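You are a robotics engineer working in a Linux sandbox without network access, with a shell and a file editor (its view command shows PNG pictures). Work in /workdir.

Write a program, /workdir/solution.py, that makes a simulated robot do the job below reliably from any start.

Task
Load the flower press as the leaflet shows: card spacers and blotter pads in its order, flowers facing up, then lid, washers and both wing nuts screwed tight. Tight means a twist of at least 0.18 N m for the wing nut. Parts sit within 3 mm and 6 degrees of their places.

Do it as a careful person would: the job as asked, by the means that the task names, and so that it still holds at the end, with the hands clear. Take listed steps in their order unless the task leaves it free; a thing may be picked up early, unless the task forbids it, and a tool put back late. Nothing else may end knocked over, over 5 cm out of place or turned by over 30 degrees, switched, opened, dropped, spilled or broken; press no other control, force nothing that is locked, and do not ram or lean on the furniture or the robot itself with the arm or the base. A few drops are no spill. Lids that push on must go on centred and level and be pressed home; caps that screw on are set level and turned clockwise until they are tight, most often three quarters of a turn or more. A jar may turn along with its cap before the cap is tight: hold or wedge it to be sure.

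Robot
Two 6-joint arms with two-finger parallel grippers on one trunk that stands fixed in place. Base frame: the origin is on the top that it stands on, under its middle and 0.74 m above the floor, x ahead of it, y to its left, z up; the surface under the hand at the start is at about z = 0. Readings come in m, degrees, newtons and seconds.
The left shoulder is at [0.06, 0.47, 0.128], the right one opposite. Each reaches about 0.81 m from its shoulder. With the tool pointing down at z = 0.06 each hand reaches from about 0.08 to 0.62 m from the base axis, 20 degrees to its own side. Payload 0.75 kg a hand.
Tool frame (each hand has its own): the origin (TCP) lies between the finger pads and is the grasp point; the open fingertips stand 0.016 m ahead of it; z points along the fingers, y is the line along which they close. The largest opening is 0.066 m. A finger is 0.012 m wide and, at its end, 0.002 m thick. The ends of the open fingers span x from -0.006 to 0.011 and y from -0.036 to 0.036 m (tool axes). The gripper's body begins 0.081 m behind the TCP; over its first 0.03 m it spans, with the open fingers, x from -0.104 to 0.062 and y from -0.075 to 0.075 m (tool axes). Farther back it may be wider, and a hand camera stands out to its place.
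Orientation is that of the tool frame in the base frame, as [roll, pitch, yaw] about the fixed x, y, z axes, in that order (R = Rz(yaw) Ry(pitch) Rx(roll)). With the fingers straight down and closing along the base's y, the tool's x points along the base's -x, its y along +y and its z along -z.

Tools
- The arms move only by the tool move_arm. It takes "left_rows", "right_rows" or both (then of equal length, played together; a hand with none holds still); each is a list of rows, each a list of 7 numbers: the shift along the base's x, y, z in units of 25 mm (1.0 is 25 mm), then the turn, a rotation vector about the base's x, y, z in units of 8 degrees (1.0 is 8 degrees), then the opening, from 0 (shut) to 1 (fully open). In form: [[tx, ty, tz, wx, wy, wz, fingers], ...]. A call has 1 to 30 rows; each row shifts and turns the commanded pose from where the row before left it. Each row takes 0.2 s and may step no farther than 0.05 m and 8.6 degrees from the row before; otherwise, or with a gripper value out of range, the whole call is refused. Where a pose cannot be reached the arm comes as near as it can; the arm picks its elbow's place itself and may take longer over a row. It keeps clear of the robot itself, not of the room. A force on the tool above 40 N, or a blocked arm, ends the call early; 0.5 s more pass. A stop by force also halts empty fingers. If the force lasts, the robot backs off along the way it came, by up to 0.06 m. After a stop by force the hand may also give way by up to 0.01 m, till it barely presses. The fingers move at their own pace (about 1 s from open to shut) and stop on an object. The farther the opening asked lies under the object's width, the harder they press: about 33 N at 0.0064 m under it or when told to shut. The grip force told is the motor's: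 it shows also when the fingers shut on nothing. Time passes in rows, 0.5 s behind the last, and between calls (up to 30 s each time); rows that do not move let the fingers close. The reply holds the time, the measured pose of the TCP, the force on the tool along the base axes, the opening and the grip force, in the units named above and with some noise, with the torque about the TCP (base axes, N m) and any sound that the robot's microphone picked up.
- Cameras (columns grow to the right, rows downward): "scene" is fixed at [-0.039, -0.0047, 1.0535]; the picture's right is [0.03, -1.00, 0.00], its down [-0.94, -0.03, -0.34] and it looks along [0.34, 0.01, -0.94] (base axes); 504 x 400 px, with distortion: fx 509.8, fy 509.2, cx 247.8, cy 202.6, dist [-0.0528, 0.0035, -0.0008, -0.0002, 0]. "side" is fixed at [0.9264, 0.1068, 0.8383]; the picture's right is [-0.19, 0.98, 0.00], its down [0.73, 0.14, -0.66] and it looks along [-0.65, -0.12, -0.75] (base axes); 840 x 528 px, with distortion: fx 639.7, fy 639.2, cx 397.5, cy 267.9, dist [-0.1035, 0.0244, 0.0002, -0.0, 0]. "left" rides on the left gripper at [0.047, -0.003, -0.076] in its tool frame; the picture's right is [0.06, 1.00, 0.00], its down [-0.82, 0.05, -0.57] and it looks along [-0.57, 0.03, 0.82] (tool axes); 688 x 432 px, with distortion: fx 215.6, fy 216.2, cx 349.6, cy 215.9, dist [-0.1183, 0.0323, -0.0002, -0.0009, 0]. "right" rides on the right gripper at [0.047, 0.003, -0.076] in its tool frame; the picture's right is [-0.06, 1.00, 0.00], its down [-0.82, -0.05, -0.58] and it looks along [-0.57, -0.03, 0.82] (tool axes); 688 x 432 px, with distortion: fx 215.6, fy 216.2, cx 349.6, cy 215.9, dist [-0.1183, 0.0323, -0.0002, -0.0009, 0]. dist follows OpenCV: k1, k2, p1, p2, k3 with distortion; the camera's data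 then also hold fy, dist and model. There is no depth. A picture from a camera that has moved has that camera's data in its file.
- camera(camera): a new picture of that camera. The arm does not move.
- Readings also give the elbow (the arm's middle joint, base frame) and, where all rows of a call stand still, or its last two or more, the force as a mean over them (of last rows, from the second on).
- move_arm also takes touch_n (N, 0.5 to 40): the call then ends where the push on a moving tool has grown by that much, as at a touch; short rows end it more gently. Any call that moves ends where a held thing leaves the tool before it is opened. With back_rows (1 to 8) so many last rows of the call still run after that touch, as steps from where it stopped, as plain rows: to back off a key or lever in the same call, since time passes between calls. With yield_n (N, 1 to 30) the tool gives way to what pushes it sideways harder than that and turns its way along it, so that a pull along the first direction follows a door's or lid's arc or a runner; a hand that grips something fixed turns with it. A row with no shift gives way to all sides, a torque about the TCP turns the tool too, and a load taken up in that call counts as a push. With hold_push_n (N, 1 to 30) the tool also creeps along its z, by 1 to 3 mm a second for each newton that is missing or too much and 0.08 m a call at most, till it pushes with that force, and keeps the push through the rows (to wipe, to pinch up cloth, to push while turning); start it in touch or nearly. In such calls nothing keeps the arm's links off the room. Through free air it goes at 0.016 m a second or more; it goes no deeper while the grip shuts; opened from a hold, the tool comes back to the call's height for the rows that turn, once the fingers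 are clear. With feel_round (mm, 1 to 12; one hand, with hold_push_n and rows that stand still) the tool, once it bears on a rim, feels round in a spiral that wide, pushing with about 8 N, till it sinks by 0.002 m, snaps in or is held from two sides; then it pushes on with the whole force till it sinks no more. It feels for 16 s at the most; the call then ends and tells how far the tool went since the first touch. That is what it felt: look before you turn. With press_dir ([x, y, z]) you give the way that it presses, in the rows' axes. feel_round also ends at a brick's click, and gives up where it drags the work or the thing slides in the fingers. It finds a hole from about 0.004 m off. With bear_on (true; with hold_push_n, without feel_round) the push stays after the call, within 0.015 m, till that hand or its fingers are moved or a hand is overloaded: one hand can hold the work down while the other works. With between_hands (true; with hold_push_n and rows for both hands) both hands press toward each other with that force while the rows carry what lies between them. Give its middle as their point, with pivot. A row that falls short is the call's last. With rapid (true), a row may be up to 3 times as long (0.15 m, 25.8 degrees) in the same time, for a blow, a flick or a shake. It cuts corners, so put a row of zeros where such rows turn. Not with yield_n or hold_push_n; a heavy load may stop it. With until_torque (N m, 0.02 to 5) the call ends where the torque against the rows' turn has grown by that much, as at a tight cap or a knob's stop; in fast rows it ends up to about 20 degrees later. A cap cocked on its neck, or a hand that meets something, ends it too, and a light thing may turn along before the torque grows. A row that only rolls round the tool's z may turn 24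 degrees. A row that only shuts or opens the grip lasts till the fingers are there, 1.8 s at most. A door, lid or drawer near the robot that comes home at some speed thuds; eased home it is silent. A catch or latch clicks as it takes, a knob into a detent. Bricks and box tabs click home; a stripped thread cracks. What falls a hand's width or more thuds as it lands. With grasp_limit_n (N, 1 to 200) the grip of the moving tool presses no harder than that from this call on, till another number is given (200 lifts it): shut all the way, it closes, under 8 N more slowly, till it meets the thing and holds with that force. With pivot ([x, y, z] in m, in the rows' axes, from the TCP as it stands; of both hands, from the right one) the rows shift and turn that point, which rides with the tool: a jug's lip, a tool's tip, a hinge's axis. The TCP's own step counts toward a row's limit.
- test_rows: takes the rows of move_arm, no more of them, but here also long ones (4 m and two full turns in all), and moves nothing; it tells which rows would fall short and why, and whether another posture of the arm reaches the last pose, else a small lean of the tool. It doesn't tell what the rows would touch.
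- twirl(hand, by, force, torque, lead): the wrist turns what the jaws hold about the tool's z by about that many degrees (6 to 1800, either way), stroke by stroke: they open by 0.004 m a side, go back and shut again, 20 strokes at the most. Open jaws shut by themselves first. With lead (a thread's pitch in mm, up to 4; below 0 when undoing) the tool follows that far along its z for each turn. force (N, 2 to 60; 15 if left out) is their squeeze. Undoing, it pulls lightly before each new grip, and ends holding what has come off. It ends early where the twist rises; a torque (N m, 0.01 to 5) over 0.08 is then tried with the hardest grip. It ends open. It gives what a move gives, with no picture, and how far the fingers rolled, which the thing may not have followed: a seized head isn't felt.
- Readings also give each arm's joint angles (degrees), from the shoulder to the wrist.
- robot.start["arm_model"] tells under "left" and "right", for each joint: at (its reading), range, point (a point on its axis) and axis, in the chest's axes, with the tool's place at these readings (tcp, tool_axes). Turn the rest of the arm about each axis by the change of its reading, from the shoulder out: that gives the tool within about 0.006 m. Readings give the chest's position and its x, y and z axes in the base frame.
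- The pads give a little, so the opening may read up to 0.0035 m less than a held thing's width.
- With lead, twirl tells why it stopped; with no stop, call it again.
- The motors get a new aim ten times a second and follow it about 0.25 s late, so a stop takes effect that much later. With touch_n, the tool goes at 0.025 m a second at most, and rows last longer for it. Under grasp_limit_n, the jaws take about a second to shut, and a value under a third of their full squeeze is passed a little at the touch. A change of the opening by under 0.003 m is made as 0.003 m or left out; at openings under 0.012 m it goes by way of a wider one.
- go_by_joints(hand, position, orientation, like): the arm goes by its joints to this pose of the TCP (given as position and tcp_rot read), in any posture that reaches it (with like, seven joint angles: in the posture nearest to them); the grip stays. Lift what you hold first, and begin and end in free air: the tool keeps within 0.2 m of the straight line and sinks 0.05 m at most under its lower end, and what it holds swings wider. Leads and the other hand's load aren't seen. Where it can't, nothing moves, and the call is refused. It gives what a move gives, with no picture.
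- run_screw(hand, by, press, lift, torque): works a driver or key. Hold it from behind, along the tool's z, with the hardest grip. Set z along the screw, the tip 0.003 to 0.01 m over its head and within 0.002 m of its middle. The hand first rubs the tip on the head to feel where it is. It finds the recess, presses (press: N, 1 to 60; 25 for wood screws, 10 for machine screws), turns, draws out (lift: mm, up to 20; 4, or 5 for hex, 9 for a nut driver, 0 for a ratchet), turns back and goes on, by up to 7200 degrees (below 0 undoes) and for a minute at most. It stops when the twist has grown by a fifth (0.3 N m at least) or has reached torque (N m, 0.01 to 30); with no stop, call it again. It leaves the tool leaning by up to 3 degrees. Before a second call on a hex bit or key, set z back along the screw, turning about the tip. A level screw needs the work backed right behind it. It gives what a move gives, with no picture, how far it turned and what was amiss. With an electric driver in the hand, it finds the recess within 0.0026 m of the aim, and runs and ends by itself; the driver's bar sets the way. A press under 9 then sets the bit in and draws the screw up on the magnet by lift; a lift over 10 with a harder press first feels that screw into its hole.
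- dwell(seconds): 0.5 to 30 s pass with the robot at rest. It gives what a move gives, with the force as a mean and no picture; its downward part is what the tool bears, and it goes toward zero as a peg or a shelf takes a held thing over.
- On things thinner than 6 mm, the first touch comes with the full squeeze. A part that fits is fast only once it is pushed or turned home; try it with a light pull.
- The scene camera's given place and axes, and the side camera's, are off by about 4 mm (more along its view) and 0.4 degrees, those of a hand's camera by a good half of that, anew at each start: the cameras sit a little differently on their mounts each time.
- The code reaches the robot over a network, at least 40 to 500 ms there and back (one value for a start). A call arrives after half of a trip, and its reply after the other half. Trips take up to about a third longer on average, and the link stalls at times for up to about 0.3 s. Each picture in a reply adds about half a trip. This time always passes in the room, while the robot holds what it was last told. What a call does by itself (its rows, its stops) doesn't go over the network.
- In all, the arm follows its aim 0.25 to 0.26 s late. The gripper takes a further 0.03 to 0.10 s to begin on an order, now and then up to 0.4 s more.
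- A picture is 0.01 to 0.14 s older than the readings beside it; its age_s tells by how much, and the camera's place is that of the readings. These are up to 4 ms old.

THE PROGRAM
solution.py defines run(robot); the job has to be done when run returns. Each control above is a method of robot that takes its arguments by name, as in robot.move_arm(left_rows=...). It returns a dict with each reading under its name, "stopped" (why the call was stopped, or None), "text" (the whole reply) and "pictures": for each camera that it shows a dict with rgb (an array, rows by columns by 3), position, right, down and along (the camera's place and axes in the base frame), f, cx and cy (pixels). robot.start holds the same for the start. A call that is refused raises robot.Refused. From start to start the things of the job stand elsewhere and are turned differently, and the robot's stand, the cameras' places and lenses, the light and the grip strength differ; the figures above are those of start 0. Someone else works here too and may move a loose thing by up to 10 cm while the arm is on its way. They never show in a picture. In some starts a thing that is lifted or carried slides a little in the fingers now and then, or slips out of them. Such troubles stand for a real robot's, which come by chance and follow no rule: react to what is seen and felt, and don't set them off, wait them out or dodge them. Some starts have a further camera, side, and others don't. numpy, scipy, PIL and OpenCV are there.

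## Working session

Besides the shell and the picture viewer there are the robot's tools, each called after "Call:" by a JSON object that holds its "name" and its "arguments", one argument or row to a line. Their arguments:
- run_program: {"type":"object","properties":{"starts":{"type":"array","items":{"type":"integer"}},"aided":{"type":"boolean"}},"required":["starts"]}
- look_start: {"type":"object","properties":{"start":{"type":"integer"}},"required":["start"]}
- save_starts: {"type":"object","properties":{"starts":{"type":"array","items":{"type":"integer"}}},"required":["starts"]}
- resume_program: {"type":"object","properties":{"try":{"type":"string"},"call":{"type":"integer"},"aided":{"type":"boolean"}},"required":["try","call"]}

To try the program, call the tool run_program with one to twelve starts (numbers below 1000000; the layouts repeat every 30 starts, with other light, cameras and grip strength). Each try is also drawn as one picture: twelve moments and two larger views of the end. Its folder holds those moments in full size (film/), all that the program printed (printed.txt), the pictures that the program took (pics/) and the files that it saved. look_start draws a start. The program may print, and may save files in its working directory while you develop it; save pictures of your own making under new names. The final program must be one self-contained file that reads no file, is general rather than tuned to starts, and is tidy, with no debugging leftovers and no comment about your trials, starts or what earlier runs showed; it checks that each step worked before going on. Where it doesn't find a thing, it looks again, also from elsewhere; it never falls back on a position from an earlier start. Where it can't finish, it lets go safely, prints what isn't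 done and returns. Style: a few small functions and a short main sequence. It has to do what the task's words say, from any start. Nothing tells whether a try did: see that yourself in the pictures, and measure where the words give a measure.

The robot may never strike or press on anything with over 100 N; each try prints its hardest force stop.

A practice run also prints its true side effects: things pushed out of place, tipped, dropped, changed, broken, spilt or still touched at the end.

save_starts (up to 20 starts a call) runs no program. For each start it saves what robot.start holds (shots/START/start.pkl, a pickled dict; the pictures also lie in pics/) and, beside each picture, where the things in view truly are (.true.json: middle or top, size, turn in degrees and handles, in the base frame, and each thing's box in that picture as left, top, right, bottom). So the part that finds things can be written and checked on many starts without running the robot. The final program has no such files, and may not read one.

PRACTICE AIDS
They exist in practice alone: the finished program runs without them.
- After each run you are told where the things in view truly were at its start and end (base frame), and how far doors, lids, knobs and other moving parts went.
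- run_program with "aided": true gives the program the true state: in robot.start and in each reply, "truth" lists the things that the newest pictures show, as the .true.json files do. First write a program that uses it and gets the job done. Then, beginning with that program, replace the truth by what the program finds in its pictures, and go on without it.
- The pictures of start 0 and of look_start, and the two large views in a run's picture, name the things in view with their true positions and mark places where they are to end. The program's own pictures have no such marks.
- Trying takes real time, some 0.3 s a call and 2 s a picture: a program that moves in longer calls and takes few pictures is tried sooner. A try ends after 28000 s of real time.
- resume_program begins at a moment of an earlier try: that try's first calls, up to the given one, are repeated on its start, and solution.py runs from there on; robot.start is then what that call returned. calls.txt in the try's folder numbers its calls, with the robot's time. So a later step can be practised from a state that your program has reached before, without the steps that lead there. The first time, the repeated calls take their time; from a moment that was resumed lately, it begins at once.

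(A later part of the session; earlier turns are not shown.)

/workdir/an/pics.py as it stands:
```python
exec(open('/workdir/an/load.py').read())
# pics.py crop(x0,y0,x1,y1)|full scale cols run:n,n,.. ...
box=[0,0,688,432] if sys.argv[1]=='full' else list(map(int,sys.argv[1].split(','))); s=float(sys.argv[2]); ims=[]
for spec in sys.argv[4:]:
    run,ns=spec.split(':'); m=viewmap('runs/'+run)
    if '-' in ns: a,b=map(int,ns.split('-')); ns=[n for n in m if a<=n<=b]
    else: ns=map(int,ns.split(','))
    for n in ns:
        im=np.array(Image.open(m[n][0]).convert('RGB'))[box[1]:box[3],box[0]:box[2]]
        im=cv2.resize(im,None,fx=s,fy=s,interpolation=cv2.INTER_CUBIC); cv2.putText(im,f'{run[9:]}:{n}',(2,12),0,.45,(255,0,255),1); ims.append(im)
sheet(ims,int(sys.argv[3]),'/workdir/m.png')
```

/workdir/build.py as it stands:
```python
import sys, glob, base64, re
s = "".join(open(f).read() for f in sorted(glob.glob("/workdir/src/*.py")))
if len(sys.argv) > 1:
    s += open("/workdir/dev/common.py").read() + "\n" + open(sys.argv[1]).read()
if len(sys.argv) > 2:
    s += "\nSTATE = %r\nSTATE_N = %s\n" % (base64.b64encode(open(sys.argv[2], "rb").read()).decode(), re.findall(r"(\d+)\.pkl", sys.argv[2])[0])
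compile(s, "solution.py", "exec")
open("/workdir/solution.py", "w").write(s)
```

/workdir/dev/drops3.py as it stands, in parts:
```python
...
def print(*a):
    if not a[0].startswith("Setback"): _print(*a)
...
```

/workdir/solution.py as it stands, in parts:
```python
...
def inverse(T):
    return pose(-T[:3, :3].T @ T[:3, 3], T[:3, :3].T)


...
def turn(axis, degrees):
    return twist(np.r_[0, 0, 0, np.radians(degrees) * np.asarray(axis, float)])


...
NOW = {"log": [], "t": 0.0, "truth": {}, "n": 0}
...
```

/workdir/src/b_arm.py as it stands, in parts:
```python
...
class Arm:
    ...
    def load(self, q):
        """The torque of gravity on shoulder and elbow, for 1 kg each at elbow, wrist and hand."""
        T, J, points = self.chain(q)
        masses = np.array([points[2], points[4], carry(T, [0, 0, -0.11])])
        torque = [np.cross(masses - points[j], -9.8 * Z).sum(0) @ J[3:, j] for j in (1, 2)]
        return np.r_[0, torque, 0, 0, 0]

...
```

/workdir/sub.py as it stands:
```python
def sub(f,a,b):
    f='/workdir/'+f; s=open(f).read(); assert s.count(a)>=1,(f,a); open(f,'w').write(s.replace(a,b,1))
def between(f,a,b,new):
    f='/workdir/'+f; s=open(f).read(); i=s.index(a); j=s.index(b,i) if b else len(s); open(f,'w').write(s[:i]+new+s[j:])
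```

```bash
cd /workdir; for s in 520 521 522 523 524 525 526 527 528 529; do echo "== $s"; grep -E "DROP|nudge|SETBACK|placed|LIES|STOP" runs/039_start$s/log.txt | grep -v "forced drop" | sed -E 's/SETBACK stack_plate \([^)]*\)/SB/; s/\.0([],])/\1/g; s/there is no room to grasp.*/no room/; s/placed ([a-z]*).*/OK \1/; s/nudge (left|right) \[[^]]*\]/nudge/; s/^\[([0-9]+) [0-9]+\]/\1/' | awk '/DROP/{printf "\n"; d=1; print; next} /LIES/{if(d){d=0;next}} !seen && /OK/{next} {seen=1; printf "%s; ",$0}' | cut -c1-700; echo; done
```

```text
== 520
263 SB the card spacer is not where it should be; 271 LIES []; 277 OK card; 308 OK yellow; 
325 DROP card 0.4569 [([-57, -167, 18], -89, 3)]
364 OK card; 
381 DROP green 1 [([-56, 19, 14], -90, 0)]
388 nudge lean 0 yaw -90 tilt 0.01143 -0.01; 393 SB no room; 400 LIES [([-84, 21, 14], -89, 0)]; 427 OK green; 

== 521

284 DROP green 0.4654 [([20, 164, 41], -90, 10)]

335 DROP card 1 [([-58, 24, 14], -90, 0)]
363 nudge lean 0 yaw 90 tilt 0.06126 -0.01; 367 SB no room; 374 LIES [([-87, 22, 14], -90, 0)]; 401 OK card; 
418 DROP lid 1 [([-55, -23, 17], -91, 0)]
425 nudge lean 0 yaw -90 tilt 0.05357 -0.01; 429 SB no room; 436 LIES [([-78, -20, 17], -93, 0)]; 436 nudge lean 0 yaw -90 tilt 0.05565 -0.01; 440 SB no room; 447 LIES [([-86, -18, 17], -93, 0)]; 486 OK lid; 511 OK washer; 540 OK washer; 563 SETBACK fasten_nut (-1,) the right hand cannot reach [ 0.18 -0.04  0.04]; 564 SETBACK fasten_nut (-1,) the right hand cannot reach [ 0.18 -0.04  0.02]; 572 LIES []; 

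== 522

245 DROP card 1 [([-57, -20, 17], -90, 7)]
252 nudge lean 0 yaw -90 tilt 1.024 -0.01; 256 SB no room; 263 LIES [([-76, -17, 14], -91, 0)]; 263 nudge lean 0 yaw -90 tilt 0.01845 -0.01; 267 SB no room; 274 LIES [([-89, -15, 14], -91, 0)]; 303 OK card; 
320 DROP green 0.7457 [([-67, 79, 14], -91, 180)]
330 SB the green blotter pad lies with its flowers down; 338 LIES [([-67, 79, 14], -91, 180)]; 341 SB the green blotter pad lies with its flowers down; 349 LIES [([-67, 79, 14], -91, 180)]; 352 SB the green blotter pad lies with its flowers down; 360 LIES [([-67, 79, 14], -91, 180)]; 363 SB the green blotter pad lies with its flowers down; 371 LIES [([-67, 79, 14], -91, 180)]; 374 SB the green blotter pad lies with its flowers down; 382 LIES [([-67, 79, 14], -91, 180)]; 385 SB the green blotter pad lies with its flowers down; 393 LIES [([-67, 79, 14], -91, 180)]; 396 SB the green blotter pad lies with its flowers down; 404 LIES [([-67, 79, 14], -91, 180)]; 407 SB the green blotter pad lies w

== 523

238 DROP card 0.4955 [([55, -156, 22], -88, 11)]
251 SB the card spacer is not where it should be; 259 LIES [([55, -155, 22], -88, 11)]; 265 SB the card spacer is not where it should be; 273 LIES [([55, -155, 22], -88, 11)]; 286 STOP move_arm stopped in row 1 (right hand): the force on the tool passed its limit at 42 N (the readings are from after the stop); the commanded pose is now the measured one; 286 SB stopped in row 1 (right hand): the force on the tool passed its limit at 42 N (the readings are from after the stop); 294 LIES [([53, -154, 22], -89, 11)]; 325 OK card; 
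341 DROP green 0.5639 [([8, 140, 53], -87, 27), ([53, -154, 22], -89, 11)]
391 OK green; 
409 DROP card 0.6931 [([-51, -60, 21], -94, 176)]
416 nudge lean 0 yaw -90 tilt 2.41 -0.01; 420 SB no room; 427 LIES [([-87, -56, 14], -86, 180)]; 494 SB the card spacer does not go over the studs; 503 LIES [([-81, -55, 14], -86, 180)]; 

== 524

315 DROP card 0.6415 [([-58, -115, 24], -92, 7)]

366 DROP lid 1 [([-62, 25, 17], -90, 0)]
373 nudge lean 0 yaw 90 tilt 0.1192 -0.01; 377 SB no room; 384 LIES [([-81, 20, 17], -89, 0)]; 384 nudge lean 0 yaw 90 tilt 0.017 -0.01; 388 SB no room; 395 LIES [([-93, 18, 17], -89, 0)]; 422 OK lid; 447 OK washer; 475 OK washer; 595 STOP move_arm stopped in row 6 (right hand): the torque grew by the amount asked; the commanded pose is now the measured one; 736 STOP move_arm stopped in row 6 (left hand): the torque grew by the amount asked; the commanded pose is now the measured one; 

== 525

287 DROP card 0.6956 [([-35, 101, 34], -91, 63)]
294 nudge lean 0 yaw 90 tilt 63.42 -0.01; 298 SB no room; 305 LIES [([-34, 101, 34], -91, 61)]; 305 nudge lean 0 yaw 90 tilt 60.89 -0.014; 309 SB no room; 316 LIES [([-34, 101, 34], -91, 61)]; 316 nudge lean 0 yaw 90 tilt 60.92 -0.01; 320 SB no room; 327 LIES [([-33, 101, 34], -91, 61)]; 327 nudge lean 0 yaw 90 tilt 61.26 -0.014; 331 SB no room; 338 LIES [([-33, 102, 34], -91, 61)]; 338 nudge lean 0 yaw 90 tilt 61.34 -0.01; 342 SB no room; 349 LIES [([-33, 102, 34], -91, 61)]; 349 nudge lean 0 yaw 90 tilt 61.36 -0.014; 353 SB no room; 360 LIES [([-33, 102, 34], -92, 61)]; 360 nudge lean 0 yaw 90 tilt 61.86 -0.01; 364 SB no room; 371 LIES [([-33, 102, 34], -92, 62)]; 

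== 526

334 DROP lid 1 [([-58, 19, 20], -90, 8)]
341 nudge lean 0 yaw 90 tilt 2.389 -0.01; 345 SB no room; 352 LIES [([-69, 16, 17], -89, 0)]; 352 nudge lean 0 yaw 90 tilt 0.0323 -0.014; 356 SB no room; 363 LIES [([-75, 16, 17], -88, 0)]; 363 nudge lean 0 yaw 90 tilt 0.09632 -0.014; 367 SB no room; 374 LIES [([-79, 15, 17], -88, 0)]; 374 nudge lean 0 yaw 90 tilt 0.05132 -0.01; 378 SB no room; 385 LIES [([-87, 15, 17], -88, 0)]; 416 OK lid; 446 OK washer; 471 OK washer; 595 STOP move_arm stopped in row 6 (right hand): the torque grew by the amount asked; the commanded pose is now the measured one; 714 STOP move_arm stopped in row 6 (left hand): the torque grew by the amount asked; the commanded pose is now the measured one; 

== 527

119 DROP card 0.8601 [([-47, -60, 21], -89, 17)]
126 nudge lean 0 yaw -90 tilt 17.45 -0.01; 130 SB no room; 137 LIES [([-49, -58, 18], -90, 8)]; 152 nudge lean 0 yaw -90 tilt 8.184 -0.014; 156 SB no room; 163 LIES [([-73, -54, 14], -90, 0)]; 189 OK card; 201 STOP move_arm stopped in row 9 (left hand): the held thing left the tool; the commanded pose is now the measured one; 201 SB stopped in row 9 (left hand): the held thing left the tool; 208 LIES [([-61, 186, 19], -90, 3)]; 240 OK blue; 
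256 DROP card 0.7503 [([-38, 89, 30], -90, 43)]
263 SB no room; 271 LIES [([-38, 89, 30], -90, 43)]; 271 SB no room; 279 LIES [([-38, 89, 30], -90, 43)]; 279 SB no room; 287 LIES [([-38, 89, 30], -90, 43)]; 287 SB no room; 295 LIES [([-38, 89, 30], -90, 43)]; 295 SB no room; 303 LIES [([-39, 89, 30], -90, 43)]; 303 SB no room; 311 LIES [([-38, 89, 30], -90, 43)]; 311 SB no room; 319 LIES [([-39, 89, 30], -90, 43)]; 319 SB no room; 327 LIES [([-39, 89, 30], -90, 43)]; 327 SB no room; 335 LIES [([-39, 89, 30], -90, 43)]; 335 SB no room; 343 LIES [([-39, 89, 30], -90, 43)]; 343 SB no room; 351 LIES [([-39, 89, 30], -90, 43)]; 351 SB no room; 359 LIES [([-39, 89, 30], -90, 43)]; 359 SB no room; 367 LIES [([-39, 89, 30], -90, 43)]; 367 SB no r

== 528

205 DROP yellow 1 [([-55, -19, 17], -90, 7)]
212 nudge lean 0 yaw -90 tilt 0.2105 -0.01; 216 SB no room; 223 LIES [([-78, -16, 14], -90, 0)]; 253 OK yellow; 
271 DROP card 0.7732 [([-56, -85, 17], -90, 7)]
284 SB the card spacer is not where it should be; 292 LIES [([-56, -85, 17], -90, 7)]; 321 OK card; 
338 DROP green 0.6534 [([-43, 110, 17], -114, 8)]
380 OK green; 384 SB the card spacer is not where it should be; 392 LIES []; 
409 DROP card 0.6781 [([32, 109, 37], -77, 61)]
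422 SB the card spacer is not where it should be; 430 LIES [([32, 109, 37], -77, 61)]; 436 SB the card spacer is not where it should be; 444 LIES [([32, 109, 37], -77, 61)]; 450 SB the card spacer is not where it should be; 458 LIES [([32, 109, 37], -77, 61)]; 

== 529

302 DROP card 0.7343 [([-40, 91, 34], -90, 60)]
309 nudge lean 0 yaw 45 tilt 60.03 -0.01; 313 SB no room; 320 LIES [([-40, 92, 33], -91, 58)]; 320 nudge lean 0 yaw 45 tilt 57.86 -0.014; 324 SB no room; 331 LIES [([-40, 92, 33], -92, 58)]; 331 nudge lean 0 yaw 45 tilt 58.33 -0.01; 335 SB no room; 342 LIES [([-40, 92, 33], -95, 54)]; 342 nudge lean 0 yaw 45 tilt 54.21 -0.014; 346 SB no room; 353 LIES [([-41, 92, 32], -96, 53)]; 353 nudge lean 0 yaw 45 tilt 53.58 -0.01; 357 SB no room; 364 LIES [([-41, 92, 32], -96, 52)]; 364 nudge lean 0 yaw 45 tilt 52.08 -0.014; 368 SB no room; 375 LIES [([-41, 92, 32], -97, 51)]; 375 nudge lean 0 yaw 45 tilt 51.37 -0.01; 379 SB no room; 386 LIES [([-41, 92, 32], -97, 52)]; 
```

```bash
cd /workdir; awk -F'[][ ]' '$2>=238 && $2<=503' runs/039_start523/log.txt | grep -vE "held|LIES" | cut -c1-150; cat > /tmp/q.py <<'EOF'
import pickle
calls,views,start=pickle.load(open('/workdir/runs/039_start523/calls.pkl','rb'))
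last=None
for n,c in enumerate(calls,1):
    for x in c[2].get('truth') or []:
        if x['name']=='press base':
            k=(x['centre'],x['yaw'],x['tilt'])
            if k!=last: print(n,c[0],k)
            last=k
EOF
python3 /tmp/q.py | tail -22;  python3 an/pics.py full 0.5 4 039_start523:245-294
```

```text
[238 323] DROP card 0.4955 [([55.0, -156.0, 22.0], -88.0, 11)]
[238 323] SETBACK stack_plate ('card',) forced drop
[245 330] grasp card right yaw -88.11 lean 19.77 [ 380.9  -209.8    24.29] 0.066
[251 337] SETBACK stack_plate ('card',) the card spacer is not where it should be
[259 346] grasp card right yaw -88.25 lean 26.95 [ 380.24 -210.38   25.21] 0.066
[265 353] SETBACK stack_plate ('card',) the card spacer is not where it should be
[273 362] grasp card right yaw -88.43 lean 33.68 [ 380.2  -211.06   25.63] 0.066
[286 377] STOP move_arm stopped in row 1 (right hand): the force on the tool passed its limit at 42 N (the readings are from after the stop); the comm
[286 377] SETBACK stack_plate ('card',) stopped in row 1 (right hand): the force on the tool passed its limit at 42 N (the readings are from after the
[294 386] grasp card left yaw -269.9 lean 19.96 [338.81 234.9   23.87] 0.066
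[304 401] gripped card 0.0471 24.1 [-0.64  0.95  0.68  2.89 -0.89  0.15]
[317 417] aligned [-0.68 -0.07 -0.19 -1.77  7.19  3.1 ]
[320 420] entered [-0.45 -0.92 -0.25  0.51  4.79 -4.39]
[325 426] placed card [ 0.08 -0.03  0.1  -6.71  0.4   1.44]
[325 426] STEP stack_plate ('green',)
[325 426] studs-base [-3.12  0.42] 7 cal 2.501
[325 426] grasp green left yaw -269.9 lean 19.98 [415.89 235.05  23.93] 0.066
[334 438] gripped green 0.0471 24.9 [ 0.23 -0.44  1.24 -0.61 -2.17 -1.33]
[341 448] DROP green 0.5639 [([8.0, 140.0, 53.0], -87.0, 27), ([53.0, -154.0, 22.0], -89.0, 11)]
[341 448] SETBACK stack_plate ('green',) forced drop
[348 455] grasp green left yaw -267.5 lean 46.76 [332.6   84.78  53.74] 0.066
[357 467] gripped green 0.0471 23.7 [-0.25 -0.49  0.93 -1.73  3.35 -2.96]
[368 481] aligned [-0.12 -0.01  1.32 -0.34 -1.61  2.06]
[372 485] entered [ -1.13   0.25  -2.51 -27.27   7.8    5.22]
[383 498] aligned [ 0.23  0.37  0.91 -1.26  1.69  3.1 ]
[386 500] entered [ 1.1   1.14 -1.05  1.96  3.06  3.11]
[391 506] placed green [-0.67 -0.14  0.14 -3.01 -0.33  3.67]
[391 506] STEP stack_plate ('card',)
[391 506] studs-base [-2.66 -1.07] 6 cal 2.511
[391 506] grasp card right yaw -268.5 lean 10.5 [ 379.84 -211.02   23.84] 0.066
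[402 527] gripped card 0.0468 24.2 [ 1.15  0.24  0.85 -0.22 -2.13 -1.28]
[409 536] DROP card 0.6931 [([-51.0, -60.0, 21.0], -94.0, 176)]
[409 536] SETBACK stack_plate ('card',) forced drop
[416 543] nudge right [ 280.44 -118.82   40.04] lean 0 yaw -90 tilt 2.41 -0.01
[418 556] pressed [-0.65 -0.7   3.33] [-2.4 -4.3 16.6]
[419 561] drawn [-8.53 -2.23  0.82] [4.  0.1 6.7]
[420 562] SETBACK stack_plate ('card',) there is no room to grasp the card spacer
[427 570] grasp card right yaw -85.63 lean 32.02 [ 236.89 -112.05   15.94] 0.066
[441 588] gripped card 0.0471 24 [-3.87  0.15 -1.23 -0.09  5.19 11.93]
[452 601] aligned [ 0.42 -0.08 -0.07  2.67  0.41 -2.06]
[455 604] entered [ -6.16  -2.83 -10.38  24.8   18.86   6.91]
[466 617] aligned [ 0.3  -0.41 -0.31 -3.09 -3.46 -0.94]
[469 620] entered [ -3.44  -2.5  -10.31  12.21  14.08   7.94]
[480 633] aligned [ 0.65  0.2  -0.12  1.09 -0.32  1.21]
[483 636] entered [ -3.86  -1.87 -10.14  12.95   8.57   4.84]
[491 646] aligned [-0.3  -0.22 -1.13 -4.11  2.59 -0.58]
[494 649] entered [-2.94 -1.63 -9.9   8.66  8.74  5.86]
[494 649] SETBACK stack_plate ('card',) the card spacer does not go over the studs
[503 663] Traceback (most recent call last):
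1 go_by_joints ([0.33, -0.055, 0.049], -90.0, 0)
160 move_arm ([0.331, -0.056, 0.049], -90.0, 0)
373 move_arm ([0.33, -0.054, 0.049], -90.0, 0)
404 move_arm ([0.332, -0.053, 0.052], -89.0, 2)
405 move_arm ([0.327, -0.055, 0.052], -89.0, 8)
418 move_arm ([0.327, -0.055, 0.052], -89.0, 7)
419 move_arm ([0.327, -0.055, 0.051], -89.0, 8)
420 move_arm ([0.327, -0.055, 0.052], -89.0, 8)
435 move_arm ([0.327, -0.055, 0.051], -89.0, 8)
451 move_arm ([0.327, -0.055, 0.052], -89.0, 8)
452 move_arm ([0.327, -0.055, 0.051], -89.0, 8)
453 move_arm ([0.33, -0.054, 0.052], -89.0, 3)
456 move_arm ([0.327, -0.055, 0.051], -89.0, 8)
467 move_arm ([0.329, -0.054, 0.052], -89.0, 5)
470 move_arm ([0.327, -0.055, 0.051], -89.0, 7)
479 move_arm ([0.327, -0.055, 0.051], -89.0, 8)
480 move_arm ([0.327, -0.055, 0.051], -89.0, 7)
481 move_arm ([0.329, -0.054, 0.052], -89.0, 5)
484 move_arm ([0.327, -0.055, 0.051], -89.0, 7)
492 move_arm ([0.328, -0.054, 0.052], -89.0, 6)
496 move_arm ([0.327, -0.054, 0.051], -89.0, 7)
```

View /workdir/m.png

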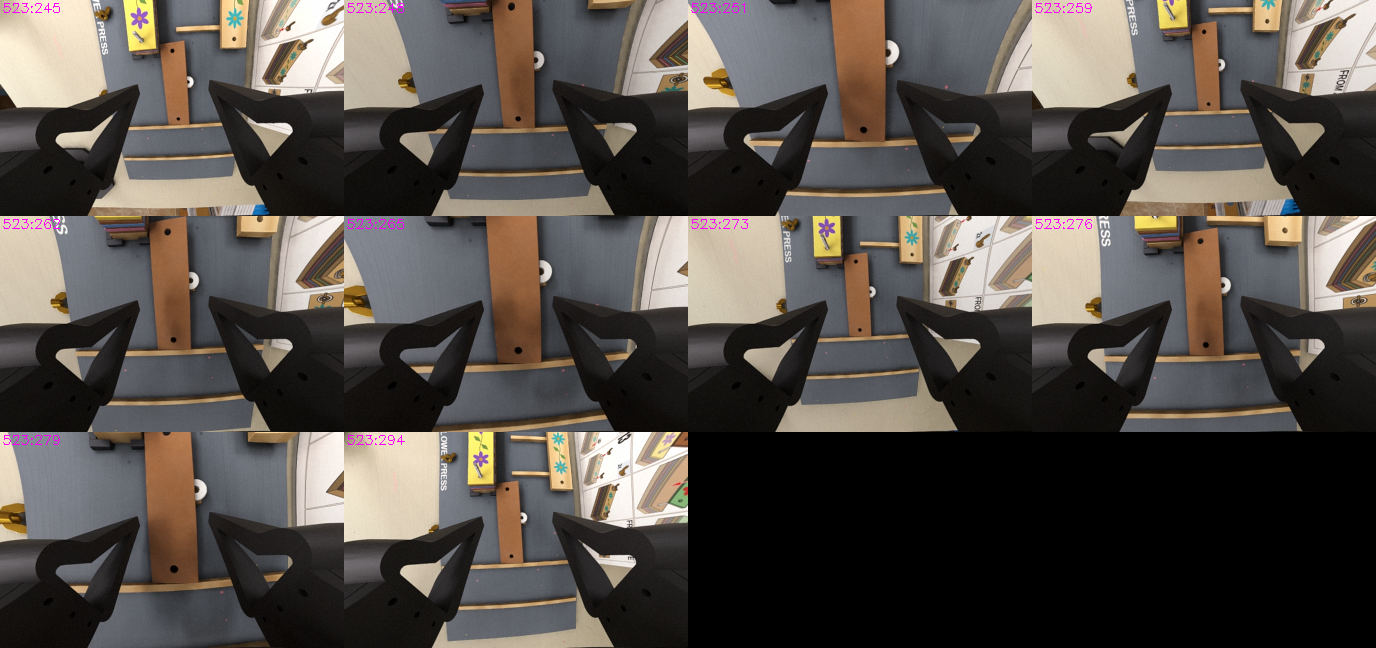

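```bash
cd /workdir; python3 final.py; cp solution.py final_v2.py; diff final_v1.py final_v2.py; grep -nE "log\(|open\(|truth|pickle" solution.py; python3 -c "
import ast,sys; exec(open('solution.py').read()); print('ok')"
```

```text
unused arg seek reach
unused arg judge view
unused arg judge errors
unused arg judge weights
undefined set()
2088 lines
21a22
> PADS = ["pink", "blue", "yellow", "green"]
24c25
<          **{colour: colour + " blotter pad" for colour in ("pink", "blue", "yellow", "green")}}
---
>          **{colour: colour + " blotter pad" for colour in PADS}}
670,671c671,672
< def wooden_kind(view, T):
<     """The lid bears a print, the base none; None if too little of the plate is in sight."""
---
> def face_colours(view, T):
>     """The colours on a grid over the middle of a plate, and which of them are in sight."""
674,675c675,681
<     visible = view.sample(view.hidden, pixels, 1) == 0
<     printed = (view.sample(view.colour, pixels)[..., 0] < -0.1) & visible
---
>     return view.sample(view.colour, pixels), view.sample(view.hidden, pixels, 1) == 0
> 
> 
> def wooden_kind(view, T):
>     """The lid bears a print, the base none; None if too little of the plate is in sight."""
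>     colours, visible = face_colours(view, T)
>     printed = (colours[..., 0] < -0.1) & visible
678a685,693
> def is_blank(view, T):
>     """Whether a plate is plainly seen to be all of one hue."""
>     colours, visible = face_colours(view, T)
>     if visible.mean() < 0.5:
>         return False
>     hues = colours[visible][:, :2]
>     return np.mean(np.linalg.norm(hues - np.median(hues, axis=0), axis=1) > 0.15) < 0.02
> 
> 
692c707,717
< def find_parts(view):
---
> def colour_masks(points, colour, names, known):
>     """Where each part's colour shows; that of the cards once more without the known ones, which may touch another."""
>     for name in ("card", *PADS, "wood"):
>         yield name, names == name
>     yield "white", np.isin(names, ("white", "table")) & (colour[..., 2] > 0.25)
>     if known:
>         offsets = np.abs([carry(inverse(part.pose), points)[..., :2] for part in known])
>         yield "card", (names == "card") & (offsets > np.array(PLATE_SIZE) / 2 + 0.003).any(-1).all(0)
> 
> 
> def find_parts(view, known=()):
698,699c723
<     for name in ("card", "pink", "blue", "yellow", "green", "wood", "white"):
<         mask = names == name if name != "white" else np.isin(names, ("white", "table")) & (colour[..., 2] > 0.25)
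---
>     for name, mask in colour_masks(points, colour, names, known):
930c954,955
<         candidates = [sight_patch(view, guesses) for guesses in find_parts(view)]
---
>         patches = find_parts(view, self.loose("card") if self.mishaps else ())
>         candidates = [sight_patch(view, guesses) for guesses in patches]
1030a1056
>     return view
1081a1108,1128
> def has_fallen(part):
>     """Whether a part lies otherwise than the rack holds it."""
>     return abs(part.pose[2, 3] - stored_height(part.kind)) > 0.002 or slant(part.pose) > 5
> 
> 
> def lies_on_stack(world, part):
>     """Whether a loose plate covers some of the stack."""
>     outline = carry(inverse(world.studs.pose) @ part.pose, part.points)
>     return np.any(np.all(np.abs(outline[:, :2]) < np.array(PLATE_SIZE) / 2, axis=1))
> 
> 
> def grasp_planes(plate):
>     """Frames in which the fingers may close on a plate; a tilted one's are partly levelled about its low edge."""
>     middle = plate.pose @ pose((0.002 - plate.thickness) * Z)
>     roll = np.degrees(np.arcsin(middle[2, 0]))
>     edge = pose(-np.sign(roll) * plate.width / 2 * X)
>     for levelling in np.clip(0.6 * roll, [-7, -14], [7, 14]) if abs(roll) > 4 else [0]:
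>         plane = middle @ edge @ turn(Y, levelling) @ inverse(edge)
>         yield shifted(plane, 0.004 * abs(plane[2, 0]) * Z)
> 
> 
1084d1130
<     middle = carry(part.pose, [0, 0, 0.002 - part.thickness])
1087c1133
<         yaws = arm.side * np.array([90, 110, 45, 0, -45, -90])
---
>         planes, yaws = [pose(carry(part.pose, [0, 0, -0.002]))], (90, 110, 45, 0, -45, -90)
1090,1093c1136,1139
<         yaws = wrap(heading(part.pose[:3, 0]), 180) + arm.side * np.array([90, -90])
<     for depth, along, yaw, tilt in product(depths, places, yaws, tilts):
<         T = downward(middle, yaw, tilt)
<         yield shifted(T, along * unit(T[:3, 0] * [1, 1, 0])) @ inverse(pad(depth))
---
>         planes, yaws = grasp_planes(part), (90, -90)
>     for depth, along, plane, yaw, tilt in product(depths, places, planes, yaws, tilts):
>         T = downward((0, 0, 0), yaw * arm.side, tilt)
>         yield plane @ shifted(T, along * unit(T[:3, 0] * [1, 1, 0])) @ inverse(pad(depth))
1108a1155,1188
> def nudges(world, arm, part):
>     """Paths on which the shut fingertips press on a plate beside the stack and draw it away."""
>     x, y, _ = carry(inverse(world.studs.pose), part.pose[:3, 3])
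>     out = np.sign(x) * world.studs.pose[:3, 0]
>     if abs(x) < 0.088 and abs(y) < 0.16:
>         for aside, lean, yaw in product((-0.006, 0.004, 0.012), (0, 12, 24), (90, 45, 135, 0)):
>             tip = carry(part.pose, aside * np.sign(part.pose[:3, 0] @ out) * X)
>             T = pose(tip) @ turn(np.cross(Z, out), lean) @ downward((0, 0, 0), yaw * arm.side) @ inverse(pad(0))
>             end = shifted(T, (0.108 - abs(x)) * out + (BOARD_TOP + part.thickness - tip[2]) * Z)
>             if clear(obstacles(world, world.nuts, part), T, hand_points(0.0)):
>                 if arm.reaches(at_height(T, TRAVEL), T, end, at_height(end, TRAVEL)):
>                     yield T, end
> 
> 
> def draw_clear(world, arms, part):
>     """Slide a plate that has fallen next to the stack to where the fingers get round it."""
>     for arm in arms:
>         for start, end in nudges(world, arm, part):
>             press = -(0.01 + 0.004 * (world.failures(part.pose[:3, 3]) % 2)) * Z
>             take_turn(world, arm)
>             travel(arm, shifted(start, 0.015 * Z), opening=0.0)
>             arm.go(shifted(start, press), speed=0.02, learn=0)
>             arm.go(shifted(end, press), speed=0.02, learn=0)
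>             arm.go(shifted(arm.tool(), 0.015 * Z), speed=0.05, learn=0)
>             return
> 
> 
> def inspect(world, arm, part):
>     """Look at a part that is about to be taken; a pad has to show its flowers."""
>     view = confirm(world, arm, part)
>     if part.kind in PADS and has_fallen(part) and is_blank(view, part.pose):
>         raise Failed(f"the {NAMES[part.kind]} lies with its flowers down")
> 
> 
1114a1195,1196
>         if part.kind != "washer":
>             draw_clear(world, arms, part)
1119c1201
<     confirm(world, arm, part)
---
>     inspect(world, arm, part)
1121c1203
<     confirm(world, arm, part)
---
>     inspect(world, arm, part)
1168c1250
<     """Put a plate of this kind on the studs: one that lies on others, else one on the busy hand's side."""
---
>     """Put a plate of this kind on the studs: one that has fallen, else one on the busy hand's side."""
1176c1258
<         return -(world.failures(place) // 2), place[2] > stored_height(kind) + 0.002, place[1] * world.busy.side
---
>         return lies_on_stack(world, part), -(world.failures(place) // 3), has_fallen(part), place[1] * world.busy.side
1971a2054
>             print(f"Setback: {trouble}.")
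45:# Colours relative to the board's, as log(red/green) and log(blue/green): in plain light, and paled by
46:# glare; then the brightness, as log(green).
426:    c = np.log(np.asarray(rgb, np.float32) + 2)
ok
```

```bash
cd /workdir; cat > /tmp/e.py <<'EOF'
import sys; sys.path.insert(0,'/workdir')
from sub import *
sub('src/e_plates.py','''    for levelling in np.clip(0.6 * roll, [-7, -14], [7, 14]) if abs(roll) > 4 else [0]:
        plane = middle @ edge @ turn(Y, levelling) @ inverse(edge)
''','''    limits = (7, 14) if abs(roll) > 4 else (0,)
    for limit in limits:
        plane = middle @ edge @ turn(Y, np.clip(0.6 * roll, -limit, limit)) @ inverse(edge)
''')
EOF
python3 /tmp/e.py; python3 build.py dev/drops3.py; python3 an/fallen.py | tail -3; python3 final.py; cp solution.py final_v2.py; python3 -c "exec(open('solution.py').read()); print('ok')"; grep -c "Enough\|NOW\[" solution.py
```

```text
right 0.056 [  0.48 -24.83  -7.53] lean 23.23583814622083 -96.71762435305043 [ 330.84 -152.58   24.74  385.31 -159.     13.42]
right 0.056 [  0.47 -24.78  -7.51] lean 28.54537173550679 -96.71762435305043 [ 330.85 -152.53   24.76  385.32 -158.95   13.44]
right 0.056 [  0.48 -24.89  -7.55] lean 16.843382879509335 -96.71762435305043 [ 330.83 -152.65   24.72  385.29 -159.06   13.4 ]
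unused arg seek reach
unused arg judge view
unused arg judge errors
unused arg judge weights
undefined set()
2089 lines
ok
0
```

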